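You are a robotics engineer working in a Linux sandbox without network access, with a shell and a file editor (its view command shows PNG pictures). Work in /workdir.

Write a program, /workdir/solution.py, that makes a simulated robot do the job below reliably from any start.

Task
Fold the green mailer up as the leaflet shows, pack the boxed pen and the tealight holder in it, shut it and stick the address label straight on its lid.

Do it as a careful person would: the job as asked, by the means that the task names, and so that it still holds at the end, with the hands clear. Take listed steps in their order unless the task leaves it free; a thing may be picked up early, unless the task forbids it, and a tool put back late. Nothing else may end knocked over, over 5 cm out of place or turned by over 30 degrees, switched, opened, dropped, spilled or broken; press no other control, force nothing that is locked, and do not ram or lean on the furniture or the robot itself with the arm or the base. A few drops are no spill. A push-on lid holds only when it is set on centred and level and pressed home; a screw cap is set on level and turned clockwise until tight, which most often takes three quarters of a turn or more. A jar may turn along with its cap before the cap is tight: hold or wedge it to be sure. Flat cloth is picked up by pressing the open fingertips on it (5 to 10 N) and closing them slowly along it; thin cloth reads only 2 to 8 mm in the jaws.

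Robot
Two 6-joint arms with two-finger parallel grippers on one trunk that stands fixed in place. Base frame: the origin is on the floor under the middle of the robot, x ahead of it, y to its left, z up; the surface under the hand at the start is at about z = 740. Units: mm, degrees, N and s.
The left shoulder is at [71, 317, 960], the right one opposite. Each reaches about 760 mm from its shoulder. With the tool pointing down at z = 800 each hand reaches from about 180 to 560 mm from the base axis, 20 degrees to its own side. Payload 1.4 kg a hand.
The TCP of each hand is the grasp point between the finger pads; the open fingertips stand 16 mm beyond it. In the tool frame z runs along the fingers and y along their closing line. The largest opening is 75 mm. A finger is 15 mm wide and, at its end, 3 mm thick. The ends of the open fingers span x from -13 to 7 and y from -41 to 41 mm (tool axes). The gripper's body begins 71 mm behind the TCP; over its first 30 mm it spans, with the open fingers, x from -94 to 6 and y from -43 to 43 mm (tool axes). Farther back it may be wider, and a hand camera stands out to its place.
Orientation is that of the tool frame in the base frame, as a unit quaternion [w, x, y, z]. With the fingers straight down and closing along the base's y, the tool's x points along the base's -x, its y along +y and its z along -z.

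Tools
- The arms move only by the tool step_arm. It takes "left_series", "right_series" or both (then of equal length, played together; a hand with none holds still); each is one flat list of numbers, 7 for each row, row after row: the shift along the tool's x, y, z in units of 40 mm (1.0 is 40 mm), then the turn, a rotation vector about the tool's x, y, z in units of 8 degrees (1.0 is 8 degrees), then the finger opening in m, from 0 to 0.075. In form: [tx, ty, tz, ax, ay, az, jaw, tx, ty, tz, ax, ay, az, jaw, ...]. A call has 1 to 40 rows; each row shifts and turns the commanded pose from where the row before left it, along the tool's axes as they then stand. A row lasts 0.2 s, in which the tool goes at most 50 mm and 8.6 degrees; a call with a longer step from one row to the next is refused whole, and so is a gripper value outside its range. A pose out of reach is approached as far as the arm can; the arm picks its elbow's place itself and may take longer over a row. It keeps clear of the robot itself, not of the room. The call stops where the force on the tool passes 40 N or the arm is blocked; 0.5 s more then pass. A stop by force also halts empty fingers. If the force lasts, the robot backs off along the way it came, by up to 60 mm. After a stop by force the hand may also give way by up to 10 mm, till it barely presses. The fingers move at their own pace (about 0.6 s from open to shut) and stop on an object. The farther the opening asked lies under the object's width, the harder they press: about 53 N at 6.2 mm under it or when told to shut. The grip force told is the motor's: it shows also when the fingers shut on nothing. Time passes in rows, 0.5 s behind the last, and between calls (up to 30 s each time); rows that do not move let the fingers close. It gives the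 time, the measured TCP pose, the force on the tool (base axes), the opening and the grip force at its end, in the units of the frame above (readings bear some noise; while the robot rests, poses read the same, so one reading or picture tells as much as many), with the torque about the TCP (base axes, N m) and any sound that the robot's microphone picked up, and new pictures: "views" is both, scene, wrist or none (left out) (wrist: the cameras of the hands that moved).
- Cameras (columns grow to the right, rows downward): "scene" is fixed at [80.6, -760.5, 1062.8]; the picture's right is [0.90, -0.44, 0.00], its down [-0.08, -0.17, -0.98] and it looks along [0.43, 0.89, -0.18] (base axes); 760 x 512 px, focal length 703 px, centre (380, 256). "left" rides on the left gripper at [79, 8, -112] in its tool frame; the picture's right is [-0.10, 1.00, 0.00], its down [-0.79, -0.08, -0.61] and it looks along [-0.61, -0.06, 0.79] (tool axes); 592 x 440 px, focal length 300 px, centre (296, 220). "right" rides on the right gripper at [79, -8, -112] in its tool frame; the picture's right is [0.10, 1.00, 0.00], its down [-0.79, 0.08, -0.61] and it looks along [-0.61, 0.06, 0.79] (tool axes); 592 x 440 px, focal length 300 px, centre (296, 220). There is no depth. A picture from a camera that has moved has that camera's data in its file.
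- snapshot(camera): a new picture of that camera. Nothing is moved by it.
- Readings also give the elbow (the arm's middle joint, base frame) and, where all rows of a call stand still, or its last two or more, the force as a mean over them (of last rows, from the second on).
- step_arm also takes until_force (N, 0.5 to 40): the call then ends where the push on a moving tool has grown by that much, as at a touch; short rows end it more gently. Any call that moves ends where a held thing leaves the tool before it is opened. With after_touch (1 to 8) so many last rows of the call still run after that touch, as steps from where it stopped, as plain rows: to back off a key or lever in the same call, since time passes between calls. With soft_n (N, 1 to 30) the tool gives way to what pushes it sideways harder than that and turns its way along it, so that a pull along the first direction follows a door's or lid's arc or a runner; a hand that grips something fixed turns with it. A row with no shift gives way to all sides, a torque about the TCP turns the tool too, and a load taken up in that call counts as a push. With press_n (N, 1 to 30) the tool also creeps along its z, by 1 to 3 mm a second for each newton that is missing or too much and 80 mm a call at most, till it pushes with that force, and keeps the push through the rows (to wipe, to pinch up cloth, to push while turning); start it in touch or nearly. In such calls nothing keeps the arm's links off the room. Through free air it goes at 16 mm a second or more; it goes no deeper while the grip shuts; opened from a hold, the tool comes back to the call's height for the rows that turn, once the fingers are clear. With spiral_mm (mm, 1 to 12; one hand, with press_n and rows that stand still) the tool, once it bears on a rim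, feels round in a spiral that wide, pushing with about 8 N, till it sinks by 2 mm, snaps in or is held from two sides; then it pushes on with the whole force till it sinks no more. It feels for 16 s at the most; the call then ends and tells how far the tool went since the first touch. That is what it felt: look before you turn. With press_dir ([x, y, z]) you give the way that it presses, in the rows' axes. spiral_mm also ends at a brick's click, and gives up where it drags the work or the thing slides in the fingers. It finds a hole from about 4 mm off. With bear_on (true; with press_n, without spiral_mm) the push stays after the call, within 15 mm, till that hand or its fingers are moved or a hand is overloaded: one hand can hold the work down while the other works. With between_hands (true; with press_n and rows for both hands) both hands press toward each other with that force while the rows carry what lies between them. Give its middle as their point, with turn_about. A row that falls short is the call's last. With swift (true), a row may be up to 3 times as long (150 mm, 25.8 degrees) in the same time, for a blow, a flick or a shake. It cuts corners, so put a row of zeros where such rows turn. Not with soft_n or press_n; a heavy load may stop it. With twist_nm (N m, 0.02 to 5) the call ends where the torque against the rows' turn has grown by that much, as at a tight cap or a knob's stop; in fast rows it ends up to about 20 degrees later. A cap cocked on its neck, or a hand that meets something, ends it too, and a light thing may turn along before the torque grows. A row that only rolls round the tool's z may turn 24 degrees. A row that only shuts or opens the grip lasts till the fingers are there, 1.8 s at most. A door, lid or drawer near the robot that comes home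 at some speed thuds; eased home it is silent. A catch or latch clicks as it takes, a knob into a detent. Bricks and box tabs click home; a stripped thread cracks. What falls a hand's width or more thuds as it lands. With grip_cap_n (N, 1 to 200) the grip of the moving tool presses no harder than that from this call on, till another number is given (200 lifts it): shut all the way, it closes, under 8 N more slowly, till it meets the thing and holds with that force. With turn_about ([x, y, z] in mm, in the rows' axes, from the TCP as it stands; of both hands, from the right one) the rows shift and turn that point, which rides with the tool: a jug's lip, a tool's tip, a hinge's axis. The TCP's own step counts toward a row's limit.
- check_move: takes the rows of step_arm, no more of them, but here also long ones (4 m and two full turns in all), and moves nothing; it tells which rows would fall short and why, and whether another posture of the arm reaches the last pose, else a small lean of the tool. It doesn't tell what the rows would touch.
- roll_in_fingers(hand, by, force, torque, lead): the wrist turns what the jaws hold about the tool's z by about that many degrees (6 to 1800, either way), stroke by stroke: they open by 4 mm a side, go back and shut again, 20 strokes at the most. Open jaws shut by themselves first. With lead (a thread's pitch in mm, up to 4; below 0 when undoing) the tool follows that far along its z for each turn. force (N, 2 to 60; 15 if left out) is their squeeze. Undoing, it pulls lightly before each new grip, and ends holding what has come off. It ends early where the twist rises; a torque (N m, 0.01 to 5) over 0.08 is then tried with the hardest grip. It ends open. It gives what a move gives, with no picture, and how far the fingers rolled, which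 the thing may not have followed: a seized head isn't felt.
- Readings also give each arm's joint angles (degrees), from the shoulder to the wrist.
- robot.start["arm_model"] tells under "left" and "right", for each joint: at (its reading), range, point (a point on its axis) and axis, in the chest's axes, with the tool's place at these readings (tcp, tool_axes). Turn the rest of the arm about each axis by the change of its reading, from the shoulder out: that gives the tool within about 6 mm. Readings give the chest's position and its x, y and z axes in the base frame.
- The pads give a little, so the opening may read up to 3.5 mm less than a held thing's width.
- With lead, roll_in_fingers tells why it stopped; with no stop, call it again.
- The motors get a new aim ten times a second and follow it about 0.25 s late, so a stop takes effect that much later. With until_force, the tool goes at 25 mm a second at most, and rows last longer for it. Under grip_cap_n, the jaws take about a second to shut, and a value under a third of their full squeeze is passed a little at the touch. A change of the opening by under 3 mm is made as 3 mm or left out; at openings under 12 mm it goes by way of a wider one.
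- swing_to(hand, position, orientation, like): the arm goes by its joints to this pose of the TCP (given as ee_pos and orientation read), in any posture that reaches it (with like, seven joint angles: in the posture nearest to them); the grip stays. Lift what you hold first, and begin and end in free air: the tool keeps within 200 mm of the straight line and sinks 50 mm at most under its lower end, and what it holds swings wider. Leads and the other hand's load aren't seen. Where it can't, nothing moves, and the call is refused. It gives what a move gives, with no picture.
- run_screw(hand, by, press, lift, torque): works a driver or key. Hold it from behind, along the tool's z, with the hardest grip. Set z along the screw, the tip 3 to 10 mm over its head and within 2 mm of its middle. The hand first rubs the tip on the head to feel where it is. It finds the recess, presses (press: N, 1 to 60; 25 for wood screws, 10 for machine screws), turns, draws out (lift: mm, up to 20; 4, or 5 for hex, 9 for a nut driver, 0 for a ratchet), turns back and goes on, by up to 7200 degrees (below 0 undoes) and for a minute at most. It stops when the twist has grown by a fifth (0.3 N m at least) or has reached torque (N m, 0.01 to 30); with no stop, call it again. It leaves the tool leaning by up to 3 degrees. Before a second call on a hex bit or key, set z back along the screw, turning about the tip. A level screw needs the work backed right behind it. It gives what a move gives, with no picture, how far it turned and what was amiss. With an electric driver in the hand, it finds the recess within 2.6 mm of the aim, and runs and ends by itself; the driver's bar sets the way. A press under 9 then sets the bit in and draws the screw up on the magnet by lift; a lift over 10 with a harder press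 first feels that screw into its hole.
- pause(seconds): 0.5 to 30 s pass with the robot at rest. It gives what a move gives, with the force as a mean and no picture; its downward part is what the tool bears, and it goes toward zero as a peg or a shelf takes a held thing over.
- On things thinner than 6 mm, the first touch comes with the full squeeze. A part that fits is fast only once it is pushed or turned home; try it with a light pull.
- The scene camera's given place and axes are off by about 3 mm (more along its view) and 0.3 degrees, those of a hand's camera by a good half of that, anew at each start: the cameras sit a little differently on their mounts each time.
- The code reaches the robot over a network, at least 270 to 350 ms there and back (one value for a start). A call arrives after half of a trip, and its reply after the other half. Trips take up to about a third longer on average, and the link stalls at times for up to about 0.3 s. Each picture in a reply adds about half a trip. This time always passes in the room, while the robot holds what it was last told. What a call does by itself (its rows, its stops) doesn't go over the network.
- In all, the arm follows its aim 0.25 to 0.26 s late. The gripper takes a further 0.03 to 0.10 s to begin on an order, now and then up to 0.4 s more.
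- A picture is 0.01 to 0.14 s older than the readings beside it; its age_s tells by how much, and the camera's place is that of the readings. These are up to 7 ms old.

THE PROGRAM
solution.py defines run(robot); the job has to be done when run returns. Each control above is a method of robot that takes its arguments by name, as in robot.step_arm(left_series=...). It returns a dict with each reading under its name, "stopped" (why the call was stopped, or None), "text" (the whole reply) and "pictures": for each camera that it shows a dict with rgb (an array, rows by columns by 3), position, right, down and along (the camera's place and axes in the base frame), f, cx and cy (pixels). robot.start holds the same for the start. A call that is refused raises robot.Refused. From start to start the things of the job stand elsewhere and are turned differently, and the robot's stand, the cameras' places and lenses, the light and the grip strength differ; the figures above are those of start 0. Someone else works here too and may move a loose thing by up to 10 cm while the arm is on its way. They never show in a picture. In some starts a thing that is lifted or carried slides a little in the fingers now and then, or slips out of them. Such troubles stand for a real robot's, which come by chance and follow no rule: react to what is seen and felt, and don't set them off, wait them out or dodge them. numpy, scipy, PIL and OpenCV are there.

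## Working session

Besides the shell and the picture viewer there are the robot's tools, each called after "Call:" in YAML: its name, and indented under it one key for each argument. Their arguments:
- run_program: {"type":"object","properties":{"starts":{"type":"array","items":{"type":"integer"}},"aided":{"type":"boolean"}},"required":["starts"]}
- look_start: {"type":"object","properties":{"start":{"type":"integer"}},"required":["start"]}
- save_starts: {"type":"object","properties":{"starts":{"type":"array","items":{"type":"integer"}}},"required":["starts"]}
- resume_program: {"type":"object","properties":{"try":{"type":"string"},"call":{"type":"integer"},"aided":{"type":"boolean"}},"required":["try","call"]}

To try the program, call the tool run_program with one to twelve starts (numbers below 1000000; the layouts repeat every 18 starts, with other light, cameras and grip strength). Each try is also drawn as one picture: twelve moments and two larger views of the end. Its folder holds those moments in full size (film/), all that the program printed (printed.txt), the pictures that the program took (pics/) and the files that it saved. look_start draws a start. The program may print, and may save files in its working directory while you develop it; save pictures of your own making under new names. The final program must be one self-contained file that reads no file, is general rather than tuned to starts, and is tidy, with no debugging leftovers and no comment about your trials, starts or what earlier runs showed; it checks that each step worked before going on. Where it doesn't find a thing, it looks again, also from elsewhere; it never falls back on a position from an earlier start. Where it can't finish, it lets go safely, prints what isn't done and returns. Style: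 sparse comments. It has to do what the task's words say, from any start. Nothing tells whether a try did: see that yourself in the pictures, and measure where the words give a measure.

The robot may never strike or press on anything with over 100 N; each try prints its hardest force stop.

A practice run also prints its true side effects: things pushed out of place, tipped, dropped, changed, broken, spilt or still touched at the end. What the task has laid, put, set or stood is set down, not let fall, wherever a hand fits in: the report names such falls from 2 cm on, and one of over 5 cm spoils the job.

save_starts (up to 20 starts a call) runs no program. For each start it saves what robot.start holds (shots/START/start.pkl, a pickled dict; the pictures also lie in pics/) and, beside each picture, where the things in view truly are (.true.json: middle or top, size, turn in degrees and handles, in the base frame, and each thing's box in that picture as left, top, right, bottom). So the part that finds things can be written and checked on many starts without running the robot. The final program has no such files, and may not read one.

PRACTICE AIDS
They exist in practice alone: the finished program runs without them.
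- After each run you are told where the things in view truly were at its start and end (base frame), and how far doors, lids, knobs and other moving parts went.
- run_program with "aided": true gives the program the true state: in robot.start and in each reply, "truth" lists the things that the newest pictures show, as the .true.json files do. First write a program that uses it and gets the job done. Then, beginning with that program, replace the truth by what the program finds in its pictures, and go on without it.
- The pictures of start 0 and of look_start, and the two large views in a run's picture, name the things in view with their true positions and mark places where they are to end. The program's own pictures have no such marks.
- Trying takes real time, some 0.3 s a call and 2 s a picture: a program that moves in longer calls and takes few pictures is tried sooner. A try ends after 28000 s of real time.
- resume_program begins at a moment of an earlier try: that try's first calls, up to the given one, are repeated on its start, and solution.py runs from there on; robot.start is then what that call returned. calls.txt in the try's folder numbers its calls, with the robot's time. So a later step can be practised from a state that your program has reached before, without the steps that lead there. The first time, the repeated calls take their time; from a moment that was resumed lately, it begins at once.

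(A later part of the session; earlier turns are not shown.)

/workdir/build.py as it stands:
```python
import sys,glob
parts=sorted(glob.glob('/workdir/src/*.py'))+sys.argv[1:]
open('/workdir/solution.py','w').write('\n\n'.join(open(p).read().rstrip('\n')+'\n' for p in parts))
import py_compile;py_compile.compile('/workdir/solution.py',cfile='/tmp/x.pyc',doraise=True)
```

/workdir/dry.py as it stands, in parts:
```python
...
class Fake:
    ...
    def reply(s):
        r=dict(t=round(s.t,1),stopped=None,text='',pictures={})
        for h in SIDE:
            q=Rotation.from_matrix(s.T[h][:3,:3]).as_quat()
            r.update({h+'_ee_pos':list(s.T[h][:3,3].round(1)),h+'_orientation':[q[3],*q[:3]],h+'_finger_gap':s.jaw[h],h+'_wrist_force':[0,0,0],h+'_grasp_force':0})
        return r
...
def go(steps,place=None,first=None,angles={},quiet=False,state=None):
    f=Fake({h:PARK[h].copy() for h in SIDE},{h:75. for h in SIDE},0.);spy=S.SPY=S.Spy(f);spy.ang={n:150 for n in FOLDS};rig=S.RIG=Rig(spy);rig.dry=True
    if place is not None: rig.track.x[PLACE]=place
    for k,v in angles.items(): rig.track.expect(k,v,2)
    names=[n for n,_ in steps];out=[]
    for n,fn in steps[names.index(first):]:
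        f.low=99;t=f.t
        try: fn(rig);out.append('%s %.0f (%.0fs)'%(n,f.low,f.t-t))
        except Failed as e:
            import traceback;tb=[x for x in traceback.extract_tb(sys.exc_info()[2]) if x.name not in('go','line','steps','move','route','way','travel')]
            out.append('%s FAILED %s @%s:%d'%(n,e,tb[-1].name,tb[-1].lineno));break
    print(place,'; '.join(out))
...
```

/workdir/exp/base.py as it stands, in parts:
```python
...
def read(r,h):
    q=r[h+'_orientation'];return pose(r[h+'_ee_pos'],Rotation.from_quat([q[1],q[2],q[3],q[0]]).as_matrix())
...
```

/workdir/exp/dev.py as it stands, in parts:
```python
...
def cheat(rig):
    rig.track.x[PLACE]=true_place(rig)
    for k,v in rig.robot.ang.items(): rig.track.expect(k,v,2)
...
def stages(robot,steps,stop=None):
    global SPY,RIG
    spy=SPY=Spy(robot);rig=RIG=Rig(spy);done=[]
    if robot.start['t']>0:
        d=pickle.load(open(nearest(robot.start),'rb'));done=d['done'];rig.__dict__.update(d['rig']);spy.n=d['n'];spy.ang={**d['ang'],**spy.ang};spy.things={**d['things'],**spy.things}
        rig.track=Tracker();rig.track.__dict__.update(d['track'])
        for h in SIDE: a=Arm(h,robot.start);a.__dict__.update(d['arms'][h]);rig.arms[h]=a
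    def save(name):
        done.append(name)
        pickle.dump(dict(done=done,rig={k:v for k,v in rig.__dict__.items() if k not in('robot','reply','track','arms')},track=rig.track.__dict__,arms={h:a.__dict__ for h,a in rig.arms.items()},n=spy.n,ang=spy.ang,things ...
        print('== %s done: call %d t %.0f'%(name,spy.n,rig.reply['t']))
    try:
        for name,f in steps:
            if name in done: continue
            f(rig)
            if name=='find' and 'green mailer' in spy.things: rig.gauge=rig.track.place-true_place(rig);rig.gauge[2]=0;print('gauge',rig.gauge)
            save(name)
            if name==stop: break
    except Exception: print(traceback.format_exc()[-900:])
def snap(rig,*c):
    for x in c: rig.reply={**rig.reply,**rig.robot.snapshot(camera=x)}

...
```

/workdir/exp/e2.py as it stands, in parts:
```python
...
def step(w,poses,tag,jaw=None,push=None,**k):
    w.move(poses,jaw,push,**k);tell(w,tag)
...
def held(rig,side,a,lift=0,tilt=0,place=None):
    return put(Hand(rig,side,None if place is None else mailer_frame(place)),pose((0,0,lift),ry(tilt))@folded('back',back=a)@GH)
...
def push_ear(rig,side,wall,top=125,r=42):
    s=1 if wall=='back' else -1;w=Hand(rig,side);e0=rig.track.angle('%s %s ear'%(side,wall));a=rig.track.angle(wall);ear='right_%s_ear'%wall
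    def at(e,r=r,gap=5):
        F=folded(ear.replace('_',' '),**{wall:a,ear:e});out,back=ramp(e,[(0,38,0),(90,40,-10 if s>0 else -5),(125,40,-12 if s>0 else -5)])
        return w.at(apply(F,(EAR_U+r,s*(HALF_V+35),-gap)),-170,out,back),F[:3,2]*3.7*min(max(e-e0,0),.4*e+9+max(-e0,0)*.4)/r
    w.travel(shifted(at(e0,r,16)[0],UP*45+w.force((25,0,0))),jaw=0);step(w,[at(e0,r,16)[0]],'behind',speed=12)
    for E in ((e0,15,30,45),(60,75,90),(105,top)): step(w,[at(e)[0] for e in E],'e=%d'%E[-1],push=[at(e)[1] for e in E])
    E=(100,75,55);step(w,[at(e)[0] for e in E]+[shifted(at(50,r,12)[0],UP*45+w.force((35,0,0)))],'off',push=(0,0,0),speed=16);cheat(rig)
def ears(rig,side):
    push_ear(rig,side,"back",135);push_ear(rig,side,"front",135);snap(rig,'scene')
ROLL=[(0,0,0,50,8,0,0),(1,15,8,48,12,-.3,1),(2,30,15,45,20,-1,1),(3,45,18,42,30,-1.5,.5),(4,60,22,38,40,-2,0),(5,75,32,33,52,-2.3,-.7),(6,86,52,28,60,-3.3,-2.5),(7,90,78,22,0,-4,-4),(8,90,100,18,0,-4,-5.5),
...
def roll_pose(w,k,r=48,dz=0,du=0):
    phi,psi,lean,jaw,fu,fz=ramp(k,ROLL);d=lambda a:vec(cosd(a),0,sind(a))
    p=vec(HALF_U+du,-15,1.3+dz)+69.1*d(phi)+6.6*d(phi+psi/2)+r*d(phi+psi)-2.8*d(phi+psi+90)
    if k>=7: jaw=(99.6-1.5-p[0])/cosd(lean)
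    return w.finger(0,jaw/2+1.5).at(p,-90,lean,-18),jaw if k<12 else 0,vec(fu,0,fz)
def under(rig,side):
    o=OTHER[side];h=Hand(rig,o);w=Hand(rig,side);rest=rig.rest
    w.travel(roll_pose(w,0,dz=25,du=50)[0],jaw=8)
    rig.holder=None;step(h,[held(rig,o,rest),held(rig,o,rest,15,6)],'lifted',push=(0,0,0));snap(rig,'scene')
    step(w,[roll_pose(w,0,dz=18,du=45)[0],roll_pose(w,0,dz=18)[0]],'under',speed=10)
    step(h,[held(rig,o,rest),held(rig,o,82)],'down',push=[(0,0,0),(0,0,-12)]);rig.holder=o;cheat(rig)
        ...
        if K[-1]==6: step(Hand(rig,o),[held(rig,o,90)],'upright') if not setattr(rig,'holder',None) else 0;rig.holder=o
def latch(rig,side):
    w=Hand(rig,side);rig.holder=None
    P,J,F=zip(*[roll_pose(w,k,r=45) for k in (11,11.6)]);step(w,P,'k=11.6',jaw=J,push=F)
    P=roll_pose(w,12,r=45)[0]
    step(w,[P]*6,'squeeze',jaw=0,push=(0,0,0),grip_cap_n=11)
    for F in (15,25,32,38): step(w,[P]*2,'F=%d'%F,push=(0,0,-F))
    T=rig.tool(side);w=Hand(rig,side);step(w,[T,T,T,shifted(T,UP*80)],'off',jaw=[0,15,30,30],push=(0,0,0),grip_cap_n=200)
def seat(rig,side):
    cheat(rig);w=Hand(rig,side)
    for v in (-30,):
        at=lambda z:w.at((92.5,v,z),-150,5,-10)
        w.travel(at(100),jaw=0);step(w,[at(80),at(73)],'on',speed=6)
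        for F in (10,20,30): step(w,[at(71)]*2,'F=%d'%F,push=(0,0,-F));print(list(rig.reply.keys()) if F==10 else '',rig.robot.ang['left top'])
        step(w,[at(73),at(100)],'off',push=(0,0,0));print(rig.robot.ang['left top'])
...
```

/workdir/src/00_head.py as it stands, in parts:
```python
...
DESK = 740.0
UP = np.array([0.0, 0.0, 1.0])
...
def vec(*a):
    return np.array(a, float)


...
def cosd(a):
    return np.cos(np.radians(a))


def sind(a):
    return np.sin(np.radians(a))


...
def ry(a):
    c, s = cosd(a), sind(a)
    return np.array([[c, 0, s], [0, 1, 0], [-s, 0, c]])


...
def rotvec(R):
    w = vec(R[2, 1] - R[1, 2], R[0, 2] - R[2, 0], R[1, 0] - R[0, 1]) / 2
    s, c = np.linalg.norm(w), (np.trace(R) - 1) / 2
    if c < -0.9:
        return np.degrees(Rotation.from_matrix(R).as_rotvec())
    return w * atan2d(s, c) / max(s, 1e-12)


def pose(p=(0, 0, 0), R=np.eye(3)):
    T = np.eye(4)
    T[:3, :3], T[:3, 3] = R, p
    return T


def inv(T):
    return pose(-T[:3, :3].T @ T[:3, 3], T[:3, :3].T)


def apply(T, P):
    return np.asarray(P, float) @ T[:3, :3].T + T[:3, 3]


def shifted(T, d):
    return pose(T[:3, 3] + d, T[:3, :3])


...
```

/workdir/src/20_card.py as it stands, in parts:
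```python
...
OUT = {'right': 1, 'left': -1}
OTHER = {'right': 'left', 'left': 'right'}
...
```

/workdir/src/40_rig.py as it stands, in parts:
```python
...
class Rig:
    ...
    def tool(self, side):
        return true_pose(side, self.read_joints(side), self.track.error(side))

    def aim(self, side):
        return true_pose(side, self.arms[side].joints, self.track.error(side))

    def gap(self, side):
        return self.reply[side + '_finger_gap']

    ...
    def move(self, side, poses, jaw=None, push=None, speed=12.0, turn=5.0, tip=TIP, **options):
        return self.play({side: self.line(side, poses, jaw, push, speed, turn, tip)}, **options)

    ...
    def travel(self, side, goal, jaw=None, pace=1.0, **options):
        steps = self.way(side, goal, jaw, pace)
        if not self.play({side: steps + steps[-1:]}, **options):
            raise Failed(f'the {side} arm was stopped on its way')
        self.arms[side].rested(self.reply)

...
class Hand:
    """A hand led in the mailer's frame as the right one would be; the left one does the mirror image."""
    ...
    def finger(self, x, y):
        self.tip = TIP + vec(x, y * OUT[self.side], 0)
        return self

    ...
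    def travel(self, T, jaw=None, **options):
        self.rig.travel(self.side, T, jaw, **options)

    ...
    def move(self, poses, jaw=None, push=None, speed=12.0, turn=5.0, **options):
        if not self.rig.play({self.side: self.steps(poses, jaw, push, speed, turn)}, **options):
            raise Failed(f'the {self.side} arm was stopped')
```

Call:
resume_program:
  try: "043_start3"
  call: 98
  aided: true

```text
start 3: the program ran to its end; ended at 263 s after 7 calls; force stops 0; side effects: ml box back is still touched; ml box right back ear is still touched; picture: runs/046_start3/film.png
truly, at the start (base frame, mm): green mailer middle [384.0, -3.0, 741.0], turned -75.0 degrees; boxed pen middle [456.0, 402.0, 758.0], turned -58.0 degrees; green mailer inside top [387.0, -2.0, 743.0], turned -75.0 degrees; tealight holder middle [388.0, 339.0, 759.0], turned -60.0 degrees; address label middle [360.0, -433.0, 815.0], turned -111.0 degrees; green mailer right front ear middle [326.0, -144.0, 741.0], turned to -0.0 degrees (shut 90.0, open 0.0); green mailer front wall middle [294.0, -27.0, 741.0], turned to 0.0 degrees (shut 90.0, open 0.0); green mailer right outer wall middle [418.0, -131.0, 741.0], turned to -0.0 degrees (shut 90.0, open 0.0); green mailer left inner wall middle [330.0, 198.0, 741.0], turned to 0.0 degrees (shut 90.0, open 0.0); green mailer left wall top middle [339.0, 162.0, 741.0], turned to 0.0 degrees (shut 90.0, open 0.0); green mailer right wall top middle [428.0, -168.0, 741.0], turned to 0.0 degrees (shut 90.0, open 0.0); green mailer left outer wall middle [349.0, 126.0, 741.0], turned to -0.0 degrees (shut 90.0, open 0.0); green mailer right inner wall middle [437.0, -204.0, 741.0], turned to 0.0 degrees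 (shut 90.0, open 0.0); green mailer left back ear middle [441.0, 138.0, 741.0], turned to 0.0 degrees (shut 90.0, open 0.0); green mailer left front ear middle [263.0, 91.0, 741.0], turned to -0.0 degrees (shut 90.0, open 0.0); green mailer right back ear middle [504.0, -96.0, 741.0], turned to 0.0 degrees (shut 90.0, open 0.0)
truly, at the end (base frame, mm): green mailer middle [428.0, -9.0, 742.0], turned -93.0 degrees; boxed pen middle [456.0, 402.0, 758.0], turned -58.0 degrees; green mailer inside top [432.0, -9.0, 743.0], turned -93.0 degrees; tealight holder middle [389.0, 339.0, 759.0], turned -60.0 degrees; address label middle [360.0, -433.0, 815.0], turned -111.0 degrees; green mailer right back ear middle [481.0, -133.0, 775.0], turned to -0.1 degrees (shut 90.0, open 0.0); green mailer left wall top middle [433.0, 86.0, 812.0], turned to 71.0 degrees (shut 90.0, open 0.0); green mailer left front ear middle [396.0, 88.0, 778.0], turned to 89.5 degrees (shut 90.0, open 0.0); green mailer left inner wall middle [433.0, 82.0, 779.0], turned to 108.1 degrees (shut 90.0, open 0.0); green mailer left outer wall middle [433.0, 89.0, 776.0], turned to 89.9 degrees (shut 90.0, open 0.0); green mailer right lid wing middle [483.0, -125.0, 868.0], turned to 0.0 degrees (shut 90.0, open 0.0); green mailer right outer wall middle [421.0, -142.0, 742.0], turned to 0.3 degrees (shut 90.0, open 0.0); green mailer left back ear middle [466.0, 84.0, 775.0], turned to 89.6 degrees (shut 90.0, open 0.0); green mailer back wall middle [488.0, -12.0, 776.0], turned to 88.9 degrees (shut 90.0, open 0.0); green mailer left lid wing middle [495.0, 100.0, 868.0], turned to 1.1 degrees (shut 90.0, open 0.0); green mailer right wall top middle [419.0, -180.0, 742.0], turned to 1.1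 degrees (shut 90.0, open 0.0)
truly, parts that move: green mailer right front ear turns from 90 (shut) to 0 (open) degrees: -0 at the start, -0 to -0 on the way, -0 at the end; green mailer front wall turns from 90 (shut) to 0 (open) degrees: 0 at the start, 0 to 82.8 on the way, 82.8 at the end; green mailer right outer wall turns from 90 (shut) to 0 (open) degrees: -0 at the start, -0 to 0.9 on the way, 0.3 at the end; green mailer left inner wall turns from 90 (shut) to 0 (open) degrees: 0 at the start, 0 to 108.1 on the way, 108.1 at the end; green mailer left wall top turns from 90 (shut) to 0 (open) degrees: 0 at the start, 0 to 79.8 on the way, 71 at the end; green mailer right wall top turns from 90 (shut) to 0 (open) degrees: 0 at the start, 0 to 1.2 on the way, 1.1 at the end; green mailer left outer wall turns from 90 (shut) to 0 (open) degrees: -0 at the start, -0 to 89.9 on the way, 89.9 at the end; green mailer right inner wall turns from 90 (shut) to 0 (open) degrees: 0 at the start, 0 to 0 on the way, 0 at the end
resume 247.0_[4 off 0.3
99 k=11.6 err 3,-3,3 F -3,-4,3 gap 15 dM -1,-1,1 Rfe=-20 front=82 Li=95 Lt=75 Lo=89 Lbe=89 Lfe=89 back=90
100 squeeze err 5,-3,4 F -1,-2,2 gap 15 dM -1,-1,1 Li=97
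101 F=15 err 4,-4,0 F -2,-4,16 gap 16 dM -1,-1,1 
102 F=25 err 2,-8,-23 F 1,3,14 gap 14 dM -1,0,1 Li=106 Lt=69
103 F=32 err 0,-11,-25 F 2,2,21 gap 14 dM -1,0,1 
104 F=38 err -1,-12,-27 F 1,2,26 gap 14 dM -1,0,1 
105 off err -2,-1,1 F -5,-5,0 gap 30 dM -2,1,0 Li=108
== latch done: call 105 t 262
```

```bash
cd /workdir && python3 - <<'E'
s=open('exp/e2.py').read()
a=s.index('def latch(rig,side):');b=s.index('def seat')
s=s[:a]+'''def latch(rig,side):
    w=Hand(rig,side);rig.holder=None
    P,J,F=zip(*[roll_pose(w,k,r=r) for k,r in ((11,50),(11.6,54))]);step(w,P,'k=11.6',jaw=J,push=[(0,0,-4),(0,0,-3)])
    P=roll_pose(w,12,r=54)[0]
    step(w,[P]*6,'squeeze',jaw=0,push=(0,0,0),grip_cap_n=40)
    for F in (15,32): step(w,[P]*2,'F=%d'%F,push=(0,0,-F))
    for c in (30,22,17,13,10): step(w,[P]*3,'cap=%d'%c,grip_cap_n=c);print(rig.robot.ang['left top'],rig.robot.ang['left inner'],rig.reply[side+'_grasp_force'])
    T=rig.tool(side);w=Hand(rig,side);step(w,[T,T,shifted(T,UP*80)],'off',jaw=[20,30,30],push=(0,0,0));print(rig.robot.ang['left top'])
'''+s[b:]
open('exp/e2.py','w').write(s)
E
python3 build.py exp/dev.py exp/e2.py
```

```text
(no output)
```

Call:
resume_program:
  try: "043_start3"
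  call: 98
  aided: true

```text
start 3: the program ran to its end; ended at 266 s after 10 calls; force stops 0; side effects: ml box back is still touched; ml box right back ear is still touched; picture: runs/047_start3/film.png
truly, at the start (base frame, mm): green mailer middle [384.0, -3.0, 741.0], turned -75.0 degrees; boxed pen middle [456.0, 402.0, 758.0], turned -58.0 degrees; green mailer inside top [387.0, -2.0, 743.0], turned -75.0 degrees; tealight holder middle [388.0, 339.0, 759.0], turned -60.0 degrees; address label middle [360.0, -433.0, 815.0], turned -111.0 degrees; green mailer right front ear middle [326.0, -144.0, 741.0], turned to -0.0 degrees (shut 90.0, open 0.0); green mailer front wall middle [294.0, -27.0, 741.0], turned to 0.0 degrees (shut 90.0, open 0.0); green mailer right outer wall middle [418.0, -131.0, 741.0], turned to -0.0 degrees (shut 90.0, open 0.0); green mailer left inner wall middle [330.0, 198.0, 741.0], turned to 0.0 degrees (shut 90.0, open 0.0); green mailer left wall top middle [339.0, 162.0, 741.0], turned to 0.0 degrees (shut 90.0, open 0.0); green mailer right wall top middle [428.0, -168.0, 741.0], turned to 0.0 degrees (shut 90.0, open 0.0); green mailer left outer wall middle [349.0, 126.0, 741.0], turned to -0.0 degrees (shut 90.0, open 0.0); green mailer right inner wall middle [437.0, -204.0, 741.0], turned to 0.0 degrees (shut 90.0, open 0.0); green mailer left back ear middle [441.0, 138.0, 741.0], turned to 0.0 degrees (shut 90.0, open 0.0); green mailer left front ear middle [263.0, 91.0, 741.0], turned to -0.0 degrees (shut 90.0, open 0.0); green mailer right back ear middle [504.0, -96.0, 741.0], turned to 0.0 degrees (shut 90.0, open 0.0)
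truly, at the end (base frame, mm): green mailer middle [429.0, -9.0, 742.0], turned -93.0 degrees; boxed pen middle [456.0, 402.0, 758.0], turned -58.0 degrees; green mailer inside top [433.0, -9.0, 743.0], turned -93.0 degrees; tealight holder middle [389.0, 339.0, 759.0], turned -60.0 degrees; address label middle [360.0, -433.0, 815.0], turned -111.0 degrees; green mailer right back ear middle [482.0, -133.0, 775.0], turned to -0.0 degrees (shut 90.0, open 0.0); green mailer left inner wall middle [435.0, 101.0, 814.0], turned to 65.3 degrees (shut 90.0, open 0.0); green mailer left front ear middle [397.0, 92.0, 778.0], turned to 81.0 degrees (shut 90.0, open 0.0); green mailer right lid wing middle [484.0, -125.0, 868.0], turned to 0.0 degrees (shut 90.0, open 0.0); green mailer left wall top middle [436.0, 133.0, 799.0], turned to 43.3 degrees (shut 90.0, open 0.0); green mailer right outer wall middle [423.0, -142.0, 742.0], turned to 0.3 degrees (shut 90.0, open 0.0); green mailer left outer wall middle [435.0, 111.0, 769.0], turned to 50.6 degrees (shut 90.0, open 0.0); green mailer left lid wing middle [495.0, 100.0, 868.0], turned to 1.2 degrees (shut 90.0, open 0.0); green mailer back wall middle [488.0, -12.0, 776.0], turned to 90.1 degrees (shut 90.0, open 0.0); green mailer left back ear middle [467.0, 86.0, 775.0], turned to 86.8 degrees (shut 90.0, open 0.0); green mailer right wall top middle [421.0, -180.0, 742.0], turned to 1.1 degrees (shut 90.0, open 0.0)
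truly, parts that move: green mailer right front ear turns from 90 (shut) to 0 (open) degrees: -0 at the start, -0 to -0 on the way, -0 at the end; green mailer front wall turns from 90 (shut) to 0 (open) degrees: 0 at the start, 0 to 82.9 on the way, 82.9 at the end; green mailer right outer wall turns from 90 (shut) to 0 (open) degrees: -0 at the start, -0 to 0.9 on the way, 0.3 at the end; green mailer left inner wall turns from 90 (shut) to 0 (open) degrees: 0 at the start, 0 to 111.3 on the way, 65.3 at the end; green mailer left wall top turns from 90 (shut) to 0 (open) degrees: 0 at the start, 0 to 79.8 on the way, 43.3 at the end; green mailer right wall top turns from 90 (shut) to 0 (open) degrees: 0 at the start, 0 to 1.2 on the way, 1.1 at the end; green mailer left outer wall turns from 90 (shut) to 0 (open) degrees: -0 at the start, -0 to 90 on the way, 50.6 at the end; green mailer right inner wall turns from 90 (shut) to 0 (open) degrees: 0 at the start, 0 to 0 on the way, 0 at the end
resume 247.0_[4 off 0.3
99 k=11.6 err 2,-4,6 F -2,-4,7 gap 17 dM -1,-1,1 Rfe=-20 front=82 Li=93 Lt=77 Lo=89 Lbe=89 Lfe=89 back=90
100 squeeze err 2,-3,7 F -2,-2,3 gap 8 dM -1,-1,1 Li=111 Lt=68
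101 F=15 err 1,-4,6 F -1,-1,19 gap 8 dM -1,-1,1 
102 F=32 err -2,-9,0 F 0,-1,34 gap 8 dM -1,-1,1 
103 cap=30 err -2,-9,0 F 0,-1,35 gap 8 dM -1,-1,0 
69.6 110.4 37.6
104 cap=22 err -3,-9,-1 F -1,-2,34 gap 8 dM -1,0,0 
69.7 110.3 38.2
105 cap=17 err -3,-9,-1 F 0,-2,33 gap 8 dM -1,0,0 
69.8 110.2 37.9
106 cap=13 err -3,-9,-1 F -1,-2,34 gap 8 dM -1,0,0 
69.9 110.1 38.0
107 cap=10 err -3,-9,-1 F -1,-2,34 gap 8 dM -1,0,0 
70.0 110.1 38.2
108 off err 2,-2,1 F -1,0,-1 gap 30 dM -1,1,0 Li=65 Lt=43 Lo=50 Lbe=86 Lfe=81
43.3
== latch done: call 108 t 266
```

```bash
cd /workdir && python3 - <<'E'
s=open('exp/e2.py').read()
a=s.index('def latch(rig,side):');b=s.index('def seat')
s=s[:a]+'''def latch(rig,side):
    w=Hand(rig,side);rig.holder=None
    def rep(): print('    ',rig.robot.ang['left outer'],rig.robot.ang['left top'],rig.robot.ang['left inner'],rig.reply[side+'_grasp_force'],'z',apply(rig.tool(side),w.tip)[2]-DESK,'lean',rotvec(rig.tool(side)[:3,:3]@rig.aim(side)[:3,:3].T))
    P,J,F=zip(*[roll_pose(w,k,r=r) for k,r in ((11,50),(11.6,54))]);step(w,P,'k=11.6',jaw=J,push=[(0,0,-4),(0,0,-3)])
    P=roll_pose(w,12,r=54)[0]
    step(w,[P]*6,'squeeze',jaw=0,push=(0,0,0),grip_cap_n=17);rep()
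    for F in (15,25,32,38): step(w,[P]*3,'F=%d'%F,push=(0,0,-F));rep()
    step(w,[P,P,P,shifted(P,UP*80)],'off',jaw=[20,30,30,30],push=[(0,0,-38),(0,0,-30),(0,0,0),(0,0,0)]);rep()
'''+s[b:]
open('exp/e2.py','w').write(s)
E
python3 build.py exp/dev.py exp/e2.py
```

```text
(no output)
```

Call:
resume_program:
  try: "043_start3"
  call: 98
  aided: true

```text
start 3: the program ran to its end; ended at 258 s after 6 calls; force stops 1, the hardest at 40 N; side effects: ml box back is still touched; ml box right back ear is still touched; ml box left side is still touched; ml box left inner is still touched; picture: runs/048_start3/film.png
truly, at the start (base frame, mm): green mailer middle [384.0, -3.0, 741.0], turned -75.0 degrees; boxed pen middle [456.0, 402.0, 758.0], turned -58.0 degrees; green mailer inside top [387.0, -2.0, 743.0], turned -75.0 degrees; tealight holder middle [388.0, 339.0, 759.0], turned -60.0 degrees; address label middle [360.0, -433.0, 815.0], turned -111.0 degrees; green mailer right front ear middle [326.0, -144.0, 741.0], turned to -0.0 degrees (shut 90.0, open 0.0); green mailer front wall middle [294.0, -27.0, 741.0], turned to 0.0 degrees (shut 90.0, open 0.0); green mailer right outer wall middle [418.0, -131.0, 741.0], turned to -0.0 degrees (shut 90.0, open 0.0); green mailer left inner wall middle [330.0, 198.0, 741.0], turned to 0.0 degrees (shut 90.0, open 0.0); green mailer left wall top middle [339.0, 162.0, 741.0], turned to 0.0 degrees (shut 90.0, open 0.0); green mailer right wall top middle [428.0, -168.0, 741.0], turned to 0.0 degrees (shut 90.0, open 0.0); green mailer left outer wall middle [349.0, 126.0, 741.0], turned to -0.0 degrees (shut 90.0, open 0.0); green mailer right inner wall middle [437.0, -204.0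, 741.0], turned to 0.0 degrees (shut 90.0, open 0.0); green mailer left back ear middle [441.0, 138.0, 741.0], turned to 0.0 degrees (shut 90.0, open 0.0); green mailer left front ear middle [263.0, 91.0, 741.0], turned to -0.0 degrees (shut 90.0, open 0.0); green mailer right back ear middle [504.0, -96.0, 741.0], turned to 0.0 degrees (shut 90.0, open 0.0)
truly, at the end (base frame, mm): green mailer middle [431.0, -10.0, 742.0], turned -93.0 degrees; boxed pen middle [456.0, 402.0, 758.0], turned -58.0 degrees; green mailer inside top [435.0, -10.0, 743.0], turned -93.0 degrees; tealight holder middle [389.0, 339.0, 759.0], turned -60.0 degrees; address label middle [360.0, -433.0, 815.0], turned -111.0 degrees; green mailer left front ear middle [402.0, 87.0, 776.0], turned to 89.6 degrees (shut 90.0, open 0.0); green mailer left outer wall middle [436.0, 88.0, 776.0], turned to 90.0 degrees (shut 90.0, open 0.0); green mailer left inner wall middle [436.0, 82.0, 778.0], turned to 98.3 degrees (shut 90.0, open 0.0); green mailer right back ear middle [483.0, -134.0, 775.0], turned to 0.0 degrees (shut 90.0, open 0.0); green mailer left wall top middle [436.0, 85.0, 811.0], turned to 82.1 degrees (shut 90.0, open 0.0); green mailer left back ear middle [468.0, 83.0, 775.0], turned to 89.6 degrees (shut 90.0, open 0.0); green mailer right lid wing middle [485.0, -126.0, 868.0], turned to 0.0 degrees (shut 90.0, open 0.0); green mailer right outer wall middle [424.0, -143.0, 742.0], turned to 0.7 degrees (shut 90.0, open 0.0); green mailer back wall middle [490.0, -13.0, 776.0], turned to 90.4 degrees (shut 90.0, open 0.0); green mailer front wall middle [371.0, -7.0, 776.0], turned to 87.6 degrees (shut 90.0, open 0.0); green mailer right wall top middle [422.0, -181.0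, 742.0], turned to 1.2 degrees (shut 90.0, open 0.0)
truly, parts that move: green mailer right front ear turns from 90 (shut) to 0 (open) degrees: -0 at the start, -0 to -0 on the way, -0 at the end; green mailer front wall turns from 90 (shut) to 0 (open) degrees: 0 at the start, 0 to 87.6 on the way, 87.6 at the end; green mailer right outer wall turns from 90 (shut) to 0 (open) degrees: -0 at the start, -0 to 0.9 on the way, 0.7 at the end; green mailer left inner wall turns from 90 (shut) to 0 (open) degrees: 0 at the start, 0 to 109.9 on the way, 98.3 at the end; green mailer left wall top turns from 90 (shut) to 0 (open) degrees: 0 at the start, 0 to 82.1 on the way, 82.1 at the end; green mailer right wall top turns from 90 (shut) to 0 (open) degrees: 0 at the start, 0 to 1.2 on the way, 1.2 at the end; green mailer left outer wall turns from 90 (shut) to 0 (open) degrees: -0 at the start, -0 to 90 on the way, 90 at the end; green mailer right inner wall turns from 90 (shut) to 0 (open) degrees: 0 at the start, 0 to 0 on the way, 0 at the end
resume 247.0_[4 off 0.3
99 k=11.6 err 2,-4,6 F -2,-4,7 gap 17 dM -1,-1,1 Rfe=-20 front=82 Li=93 Lt=77 Lo=89 Lbe=89 Lfe=89 back=90
100 squeeze err 1,-2,8 F -2,-4,3 gap 9 dM 0,0,0 Li=109 Lt=70
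     90.0 70.1 109.9 20.1 z 23.97860239647946 lean [-0.3  0.4 -0.2]
101 F=15 err 0,-3,6 F 0,-1,19 gap 9 dM 0,0,0 
     90.0 70.3 109.8 19.7 z 22.81325958506227 lean [-0.   0.5 -0.1]
102 F=25 err -2,-6,2 F -1,-3,27 gap 9 dM 0,0,0 Li=104 Lt=75
     90.0 75.3 104.9 20.3 z 18.40296783503618 lean [ 0.2  0.9 -0.2]
   ! 103 heard: click, click
103 F=32 err -3,-7,-3 F 0,-2,32 gap 9 dM 0,0,0 front=86 Li=100 Lt=80
     90.0 80.1 100.2 22.2 z 13.183006964901324 lean [ 0.8  1.1 -0.1]
   ! 104 stopped in row 4 (left hand): the force on the tool passed i FL [3.3, -0.7, 0.7] FR [0.2, 0.2, -1.0] stops so far: 1, the hardest at 40 N
call last):
  File "solution.py", line 1003, in stages
    f(rig)
    ~^^^^^
  File "solution.py", line 1178, in <lambda>
    ('hold',lambda r:hold(r,'right')),('ears',lambda r:ears(r,'left')),('under',lambda r:under(r,'left')),('roll',lambda r:roll(r,'left')),('latch',lambda r:latch(r,'left'))]
                                                                                                                                                             ~~~~~^^^^^^^^^^
  File "solution.py", line 1168, in latch
    for F in (15,25,32,38): step(w,[P]*3,'F=%d'%F,push=(0,0,-F));rep()
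                            ~~~~^^^^^^^^^^^^^^^^^^^^^^^^^^^^^^^^
  File "solution.py", line 1072, in step
    w.move(poses,jaw,push,**k);tell(w,tag)
    ~~~~~~^^^^^^^^^^^^^^^^^^^^
  File "solution.py", line 833, in move
    raise Failed(f'the {self.side} arm was stopped')
<run_path>.Failed: the left arm was stopped
```

```bash
cd /workdir
python3 - <<'E'
s=open('exp/e2.py').read()
a=s.index('def under(rig,side):');b=s.index('def seat')
s=s[:a]+'''def held2(rig,side,lift=0,tilt=0):
    M=rig.track.M;return M@pose((0,0,lift),ry(tilt*OUT[side]))@inv(M)@rig.gripped
def under(rig,side,first=True):
    o=OTHER[side];h=Hand(rig,o);w=Hand(rig,side);rest=rig.rest
    w.travel(roll_pose(w,0,dz=25,du=50)[0],jaw=8)
    H=(lambda *a:held(rig,o,rest,*a)) if first else (lambda *a:held2(rig,o,*a))
    rig.holder=None;step(h,[H(),H(15,6)],'lifted',push=(0,0,0))
    step(w,[roll_pose(w,0,dz=18,du=45)[0],roll_pose(w,0,dz=18)[0]],'under',speed=10)
    step(h,[H(),held(rig,o,82) if first else H()],'down',push=[(0,0,0),(0,0,-12)]);rig.holder=o;cheat(rig)
def roll(rig,side,first=True):
    o=OTHER[side];w=Hand(rig,side)
    for K in ((1,2),(3,4),(5,6),(7,8),(9,10)):
        P,J,F=zip(*[roll_pose(w,k) for k in K]);step(w,P,'k=%d'%K[-1],jaw=J,push=F)
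        if K[-1]==6 and first: rig.holder=None;step(Hand(rig,o),[held(rig,o,90)],'upright');rig.holder=o
def latch(rig,side):
    w=Hand(rig,side);rig.holder=None
    P,J,F=zip(*[roll_pose(w,k,r=r) for k,r in ((11,50),(11.6,54))]);step(w,P,'k=11.6',jaw=J,push=[(0,0,-4),(0,0,-3)])
    P=roll_pose(w,12,r=54)[0]
    step(w,[P]*6,'squeeze',jaw=0,push=(0,0,0),grip_cap_n=17)
    for F in (24,29,33):
        step(w,[P]*3,'F=%d'%F,push=(0,0,-F))
        if 'click' in rig.reply['text']: break
    step(w,[P],'ease',push=(0,0,-10),grip_cap_n=200);rig.gripped=rig.tool(side)
def swap(rig):
    T=rig.aim('right');rig.move('right',[T,T,T@pose((0,0,-60))],jaw=[15,35,35],push=(0,0,0));rig.holder='left';cheat(rig)
'''+s[b:]
s=s.replace("('latch',lambda r:latch(r,'left'))","('latch',lambda r:latch(r,'left')),('swap',swap),\n       ('ears2',lambda r:ears(r,'right')),('under2',lambda r:under(r,'right',False)),('roll2',lambda r:roll(r,'right',False)),('latch2',lambda r:latch(r,'right'))")
s=s.replace('push_ear(rig,side,"front",135);snap(rig,\'scene\')','push_ear(rig,side,"front",130)')
s=s.replace("for E in ((e0,15,30,45),(60,75,90),(105,top))","for E in ((e0,15,30,45,60,75,90),(105,top))")
open('exp/e2.py','w').write(s)
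s=open('exp/dev.py').read()
s=s.replace("except Exception: print(traceback.format_exc()[-900:])","except Exception as e: print('ERROR',repr(e),*['%s:%d'%(x.name,x.lineno) for x in traceback.extract_tb(e.__traceback__)][1:])")
open('exp/dev.py','w').write(s)
E
python3 build.py exp/dev.py exp/e2.py; A="{'back':90,'front':88}" python3 dry.py roll 431,-10,-93 400,0,-90
```

```text
Traceback (most recent call last):
  File "/workdir/dry.py", line 41, in <module>
    for p in sys.argv[2:]: go(S.STEPS,eval(p),sys.argv[1],getattr(S,'DRY_ANGLES',{}))
                           ~~^^^^^^^^^^^^^^^^^^^^^^^^^^^^^^^^^^^^^^^^^^^^^^^^^^^^^^^^
  File "/workdir/dry.py", line 33, in go
    try: fn(rig);out.append('%s %.0f (%.0fs)'%(n,f.low,f.t-t))
         ~~^^^^^
  File "/workdir/solution.py", line 1185, in <lambda>
    ('ears2',lambda r:ears(r,'right')),('under2',lambda r:under(r,'right',False)),('roll2',lambda r:roll(r,'right',False)),('latch2',lambda r:latch(r,'right'))]
                                                          ~~~~~^^^^^^^^^^^^^^^^^
  File "/workdir/solution.py", line 1154, in under
    o=OTHER[side];h=Hand(rig,o);w=Hand(rig,side);rest=rig.rest
                                                      ^^^^^^^^
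AttributeError: 'Rig' object has no attribute 'rest'
```

```bash
cd /workdir && sed -i 's/rig.dry=True/rig.dry=True;rig.rest=75/' dry.py; A="{'back':90,'front':88}" python3 dry.py roll 431,-10,-93 400,0,-90
```

```text
(431, -10, -93) roll 16 (23s); latch 62 (12s); swap 16 (3s); ears2 15 (32s); under2 35 (13s); roll2 37 (16s); latch2 63 (12s)
(400, 0, -90) roll 18 (22s); latch 58 (12s); swap 18 (3s); ears2 16 (32s); under2 35 (13s); roll2 37 (16s); latch2 58 (12s)
```

Call:
resume_program:
  try: "043_start3"
  call: 98
  aided: true

```text
start 3: the program ran to its end; ended at 311 s after 31 calls; force stops 0; side effects: ml box right side is still touched; ml box right inner is still touched; ml box left side is still touched; ml box left inner is still touched; picture: runs/049_start3/film.png
truly, at the start (base frame, mm): green mailer middle [384.0, -3.0, 741.0], turned -75.0 degrees; boxed pen middle [456.0, 402.0, 758.0], turned -58.0 degrees; green mailer inside top [387.0, -2.0, 743.0], turned -75.0 degrees; tealight holder middle [388.0, 339.0, 759.0], turned -60.0 degrees; address label middle [360.0, -433.0, 815.0], turned -111.0 degrees; green mailer right front ear middle [326.0, -144.0, 741.0], turned to -0.0 degrees (shut 90.0, open 0.0); green mailer front wall middle [294.0, -27.0, 741.0], turned to 0.0 degrees (shut 90.0, open 0.0); green mailer right outer wall middle [418.0, -131.0, 741.0], turned to -0.0 degrees (shut 90.0, open 0.0); green mailer left inner wall middle [330.0, 198.0, 741.0], turned to 0.0 degrees (shut 90.0, open 0.0); green mailer left wall top middle [339.0, 162.0, 741.0], turned to 0.0 degrees (shut 90.0, open 0.0); green mailer right wall top middle [428.0, -168.0, 741.0], turned to 0.0 degrees (shut 90.0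, open 0.0); green mailer left outer wall middle [349.0, 126.0, 741.0], turned to -0.0 degrees (shut 90.0, open 0.0); green mailer right inner wall middle [437.0, -204.0, 741.0], turned to 0.0 degrees (shut 90.0, open 0.0); green mailer left back ear middle [441.0, 138.0, 741.0], turned to 0.0 degrees (shut 90.0, open 0.0); green mailer left front ear middle [263.0, 91.0, 741.0], turned to -0.0 degrees (shut 90.0, open 0.0); green mailer right back ear middle [504.0, -96.0, 741.0], turned to 0.0 degrees (shut 90.0, open 0.0)
truly, at the end (base frame, mm): green mailer middle [426.0, -7.0, 741.0], turned -94.0 degrees; boxed pen middle [456.0, 402.0, 758.0], turned -58.0 degrees; green mailer inside top [430.0, -7.0, 743.0], turned -94.0 degrees; tealight holder middle [389.0, 339.0, 759.0], turned -60.0 degrees; address label middle [360.0, -433.0, 815.0], turned -111.0 degrees; green mailer left front ear middle [398.0, 90.0, 776.0], turned to 89.9 degrees (shut 90.0, open 0.0); green mailer right front ear middle [386.0, -99.0, 776.0], turned to 89.6 degrees (shut 90.0, open 0.0); green mailer right inner wall middle [421.0, -90.0, 778.0], turned to 82.9 degrees (shut 90.0, open 0.0); green mailer right outer wall middle [420.0, -105.0, 776.0], turned to 89.9 degrees (shut 90.0, open 0.0); green mailer left inner wall middle [431.0, 85.0, 778.0], turned to 99.8 degrees (shut 90.0, open 0.0); green mailer left outer wall middle [432.0, 91.0, 776.0], turned to 90.3 degrees (shut 90.0, open 0.0); green mailer right wall top middle [420.0, -101.0, 811.0], turned to 83.5 degrees (shut 90.0, open 0.0); green mailer left wall top middle [432.0, 88.0, 811.0], turned to 80.6 degrees (shut 90.0, open 0.0); green mailer right back ear middle [454.0, -104.0, 776.0], turned to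 89.6 degrees (shut 90.0, open 0.0); green mailer left back ear middle [466.0, 86.0, 776.0], turned to 89.9 degrees (shut 90.0, open 0.0); green mailer front wall middle [365.0, -3.0, 776.0], turned to 87.4 degrees (shut 90.0, open 0.0)
truly, parts that move: green mailer right front ear turns from 90 (shut) to 0 (open) degrees: -0 at the start, -20 to 152.5 on the way, 89.6 at the end; green mailer front wall turns from 90 (shut) to 0 (open) degrees: 0 at the start, 0 to 87.9 on the way, 87.4 at the end; green mailer right outer wall turns from 90 (shut) to 0 (open) degrees: -0 at the start, -0 to 90.4 on the way, 89.9 at the end; green mailer left inner wall turns from 90 (shut) to 0 (open) degrees: 0 at the start, 0 to 109.9 on the way, 99.8 at the end; green mailer left wall top turns from 90 (shut) to 0 (open) degrees: 0 at the start, 0 to 80.7 on the way, 80.6 at the end; green mailer right wall top turns from 90 (shut) to 0 (open) degrees: 0 at the start, 0 to 99.3 on the way, 83.5 at the end; green mailer left outer wall turns from 90 (shut) to 0 (open) degrees: -0 at the start, -0 to 90.3 on the way, 90.3 at the end; green mailer right inner wall turns from 90 (shut) to 0 (open) degrees: 0 at the start, 0 to 82.9 on the way, 82.9 at the end
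resume 247.0_[4 off 0.3
99 k=11.6 err 2,-4,6 F -2,-4,7 gap 17 dM -1,-1,1 Rfe=-20 front=82 Li=93 Lt=77 Lo=89 Lbe=89 Lfe=89 back=90
100 squeeze err 1,-2,8 F -2,-4,3 gap 9 dM 0,0,0 Li=109 Lt=70
101 F=24 err 0,-4,4 F -1,-3,28 gap 9 dM 0,0,0 Li=104 Lt=75
   ! 102 heard: click, click
102 F=29 err -3,-7,-2 F -2,-2,30 gap 9 dM 0,0,0 front=86 Li=100 Lt=80
103 ease err 1,-2,5 F 1,1,12 gap 8 dM 0,0,0 
== latch done: call 103 t 257
== swap done: call 104 t 260
106 behind err 0,0,0 F 1,1,0 gap 0 dM 0,0,0 Rbe=-3
107 e=90 err -6,-2,0 F 0,4,-2 gap 0 dM 0,0,-1 Rbe=96
108 e=135 err -5,10,9 F 2,-5,2 gap 0 dM 0,0,0 Rbe=146
109 off err 1,1,-2 F 0,-1,-2 gap 0 dM 0,0,0 Rbe=75
111 behind err 0,-1,-1 F 0,1,2 gap 0 dM 0,0,0 
112 e=90 err -6,0,2 F 3,-1,2 gap 0 dM 1,0,0 Rfe=96 front=87
113 e=130 err -8,-13,-2 F 2,0,1 gap 0 dM 1,0,0 Rfe=152
114 off err 1,1,-1 F 0,2,-3 gap 0 dM 1,0,0 Rfe=78
== ears2 done: call 114 t 281
116 lifted err -3,-4,-2 F 0,-3,0 gap 8 dM -6,2,0 tilt 5 
117 under err 2,0,-3 F 2,2,0 gap 8 dM -6,2,0 tilt 5 
118 down err -4,-4,0 F -4,-8,12 gap 8 dM -4,4,0 Ro=6 Rt=3 Ri=3
== under2 done: call 118 t 290
119 k=2 err 4,5,-4 F 2,6,-2 gap 20 dM 0,0,0 Ro=21 Rt=15 Ri=13 back=87
120 k=4 err -1,4,0 F 3,5,-1 gap 40 dM 0,-1,-1 Rfe=85 Ro=55 Rt=18 Ri=11
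121 k=6 err 0,-1,-6 F 3,0,1 gap 60 dM 0,-1,-1 Rfe=90 Ro=90 Rt=30 Ri=15 Rbe=90
122 k=8 err -1,-2,-8 F 0,4,2 gap 56 dM 0,-1,-1 Rt=91 Ri=12
123 k=10 err 0,0,-3 F -1,3,3 gap 40 dM 0,-1,-1 Rt=99 Ri=40
== roll2 done: call 123 t 300
124 k=11.6 err -2,0,7 F 3,0,9 gap 22 dM 0,-1,-1 Rt=96 Ri=65
125 squeeze err -5,1,8 F 3,-3,6 gap 23 dM 0,-1,-1 
126 F=24 err -2,-4,1 F 2,-2,28 gap 23 dM 0,-1,-1 Rt=95 Ri=67
127 F=29 err -1,-5,0 F 3,-3,33 gap 22 dM 0,-1,-1 
128 F=33 err -1,-5,0 F 3,-4,36 gap 22 dM 0,-1,-1 
129 ease err -4,0,7 F 7,-5,17 gap 19 dM 0,-1,-1 Rt=83 Ri=82
== latch2 done: call 129 t 311
```

```bash
cd /workdir && python3 - <<'E'
s=open('exp/e2.py').read()
a=s.index('def latch(rig,side):');b=s.index('def swap')
s=s[:a]+'''def latch(rig,side):
    w=Hand(rig,side);rig.holder=None
    def at(jaw,lean,z): return w.finger(0,0).at((95+(9-jaw)/2,-10,z),-90,lean,-18)
    w.finger(0,0);step(w,[at(30,-2,24),at(22,-4,19),at(15,-3,18),at(15,-3,18)],'closing',jaw=[30,22,15,15],push=[(0,0,0),(0,0,3),(0,0,4),(0,0,4)],speed=5)
    P=at(9,0,17)
    for cap in (17,25,200):
        step(w,[P]*5,'squeeze %d'%cap,jaw=0,push=(0,0,0 if cap<20 else 4),grip_cap_n=cap)
        if rig.gap(side)<10.5: break
    for F in (24,29,33):
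        if 'click' in rig.reply['text']: break
        step(w,[P]*3,'F=%d'%F,push=(0,0,-F))
    step(w,[P],'ease',push=(0,0,-10),grip_cap_n=200);rig.gripped=rig.tool(side)
'''+s[b:]
open('exp/e2.py','w').write(s)
E
python3 build.py exp/dev.py exp/e2.py
```

```text
(no output)
```

Call:
resume_program:
  try: "049_start3"
  call: 123
  aided: true

```text
start 3: the program ran to its end; ended at 314 s after 7 calls; force stops 0; side effects: ml box right side is still touched; ml box right inner is still touched; ml box left side is still touched; ml box left inner is still touched; picture: runs/050_start3/film.png
truly, at the start (base frame, mm): green mailer middle [384.0, -3.0, 741.0], turned -75.0 degrees; boxed pen middle [456.0, 402.0, 758.0], turned -58.0 degrees; green mailer inside top [387.0, -2.0, 743.0], turned -75.0 degrees; tealight holder middle [388.0, 339.0, 759.0], turned -60.0 degrees; address label middle [360.0, -433.0, 815.0], turned -111.0 degrees; green mailer right front ear middle [326.0, -144.0, 741.0], turned to -0.0 degrees (shut 90.0, open 0.0); green mailer front wall middle [294.0, -27.0, 741.0], turned to 0.0 degrees (shut 90.0, open 0.0); green mailer right outer wall middle [418.0, -131.0, 741.0], turned to -0.0 degrees (shut 90.0, open 0.0); green mailer left inner wall middle [330.0, 198.0, 741.0], turned to 0.0 degrees (shut 90.0, open 0.0); green mailer left wall top middle [339.0, 162.0, 741.0], turned to 0.0 degrees (shut 90.0, open 0.0); green mailer right wall top middle [428.0, -168.0, 741.0], turned to 0.0 degrees (shut 90.0, open 0.0); green mailer left outer wall middle [349.0, 126.0, 741.0], turned to -0.0 degrees (shut 90.0, open 0.0); green mailer right inner wall middle [437.0, -204.0, 741.0], turned to 0.0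 degrees (shut 90.0, open 0.0); green mailer left back ear middle [441.0, 138.0, 741.0], turned to 0.0 degrees (shut 90.0, open 0.0); green mailer left front ear middle [263.0, 91.0, 741.0], turned to -0.0 degrees (shut 90.0, open 0.0); green mailer right back ear middle [504.0, -96.0, 741.0], turned to 0.0 degrees (shut 90.0, open 0.0)
truly, at the end (base frame, mm): green mailer middle [427.0, -6.0, 741.0], turned -93.0 degrees; boxed pen middle [456.0, 402.0, 758.0], turned -58.0 degrees; green mailer inside top [431.0, -6.0, 743.0], turned -93.0 degrees; tealight holder middle [389.0, 339.0, 759.0], turned -60.0 degrees; address label middle [360.0, -433.0, 815.0], turned -111.0 degrees; green mailer left front ear middle [398.0, 91.0, 776.0], turned to 89.9 degrees (shut 90.0, open 0.0); green mailer right front ear middle [389.0, -99.0, 776.0], turned to 89.6 degrees (shut 90.0, open 0.0); green mailer right inner wall middle [423.0, -98.0, 779.0], turned to 108.4 degrees (shut 90.0, open 0.0); green mailer right outer wall middle [423.0, -104.0, 776.0], turned to 90.0 degrees (shut 90.0, open 0.0); green mailer left inner wall middle [432.0, 86.0, 778.0], turned to 99.9 degrees (shut 90.0, open 0.0); green mailer left outer wall middle [432.0, 92.0, 776.0], turned to 90.3 degrees (shut 90.0, open 0.0); green mailer right wall top middle [423.0, -101.0, 812.0], turned to 71.7 degrees (shut 90.0, open 0.0); green mailer left wall top middle [432.0, 88.0, 811.0], turned to 80.5 degrees (shut 90.0, open 0.0); green mailer right back ear middle [457.0, -103.0, 776.0], turned to 89.6 degrees (shut 90.0, open 0.0); green mailer left back ear middle [467.0, 87.0, 776.0], turned to 89.9 degrees (shut 90.0, open 0.0); green mailer front wall middle [367.0, -3.0, 776.0],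 turned to 87.2 degrees (shut 90.0, open 0.0)
truly, parts that move: green mailer right front ear turns from 90 (shut) to 0 (open) degrees: -0 at the start, -20 to 152.5 on the way, 89.6 at the end; green mailer front wall turns from 90 (shut) to 0 (open) degrees: 0 at the start, 0 to 87.9 on the way, 87.2 at the end; green mailer right outer wall turns from 90 (shut) to 0 (open) degrees: -0 at the start, -0 to 90.4 on the way, 90 at the end; green mailer left inner wall turns from 90 (shut) to 0 (open) degrees: 0 at the start, 0 to 109.9 on the way, 99.9 at the end; green mailer left wall top turns from 90 (shut) to 0 (open) degrees: 0 at the start, 0 to 80.7 on the way, 80.5 at the end; green mailer right wall top turns from 90 (shut) to 0 (open) degrees: 0 at the start, 0 to 99.3 on the way, 71.7 at the end; green mailer left outer wall turns from 90 (shut) to 0 (open) degrees: -0 at the start, -0 to 90.3 on the way, 90.3 at the end; green mailer right inner wall turns from 90 (shut) to 0 (open) degrees: 0 at the start, 0 to 110 on the way, 108.4 at the end
resume 300.2_[4 off 0.3
124 closing err 0,0,8 F 2,-1,2 gap 17 dM 1,0,0 Rfe=90 front=87 Ro=90 Li=99 Lt=80 Rt=74 Lo=90 Ri=95 Lbe=89 Lfe=89 Rbe=90 back=87
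125 squeeze 17 err -1,1,8 F 4,-6,5 gap 13 dM 1,0,0 Rt=71 Ri=102
126 squeeze 25 err 2,1,9 F 1,-2,2 gap 8 dM 1,0,0 Ri=110
127 F=24 err 4,-4,2 F 1,-2,28 gap 8 dM 1,0,0 
128 F=29 err 6,-5,1 F 1,-3,32 gap 8 dM 1,0,0 
129 F=33 err 6,-5,0 F 3,-7,38 gap 8 dM 1,0,0 
130 ease err 3,1,7 F 3,-6,16 gap 8 dM 1,0,0 Ri=108
== latch2 done: call 130 t 314
```

```bash
cd /workdir && python3 - <<'E'
s=open('exp/e2.py').read()
a=s.index('def latch(rig,side):');b=s.index('def swap')
s=s[:a]+'''def latch(rig,side):
    w=Hand(rig,side);rig.holder=None
    def rep(): print('    ',[rig.robot.ang[side+n] for n in(' outer',' top',' inner')],rig.reply[side+'_grasp_force'],'z %.0f'%(apply(rig.tool(side),w.tip)[2]-DESK),'lean',rotvec(rig.tool(side)[:3,:3]@rig.aim(side)[:3,:3].T))
    def at(gap,lean,deep=52): return w.at(vec(99.6,-10,70)+deep*vec(sind(lean),0,-cosd(lean))-gap/2*vec(cosd(lean),0,sind(lean)),-90,-lean,-18)
    step(w,[at(34,3,46),at(24,6),at(15,6),at(15,6),at(15,6)],'closing',jaw=[34,24,15,12,12],push=[(0,0,0),(0,0,2),(0,0,3),(0,0,3),(0,0,3)],speed=5);rep()
    step(w,[at(15,6)]*2,'bear',push=(0,0,-15));rep()
    for lean,jaw in ((10,12),(14,15),(18,18),(22,21)):
        step(w,[at(9+54*sind(lean),lean)]*2,'lean %d'%lean,jaw=jaw);rep()
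        if 'click' in rig.reply['text']: break
    step(w,[at(30,0)]*2,'ease',jaw=30,push=(0,0,0));rep()
'''+s[b:]
open('exp/e2.py','w').write(s)
E
python3 build.py exp/dev.py exp/e2.py
```

```text
(no output)
```

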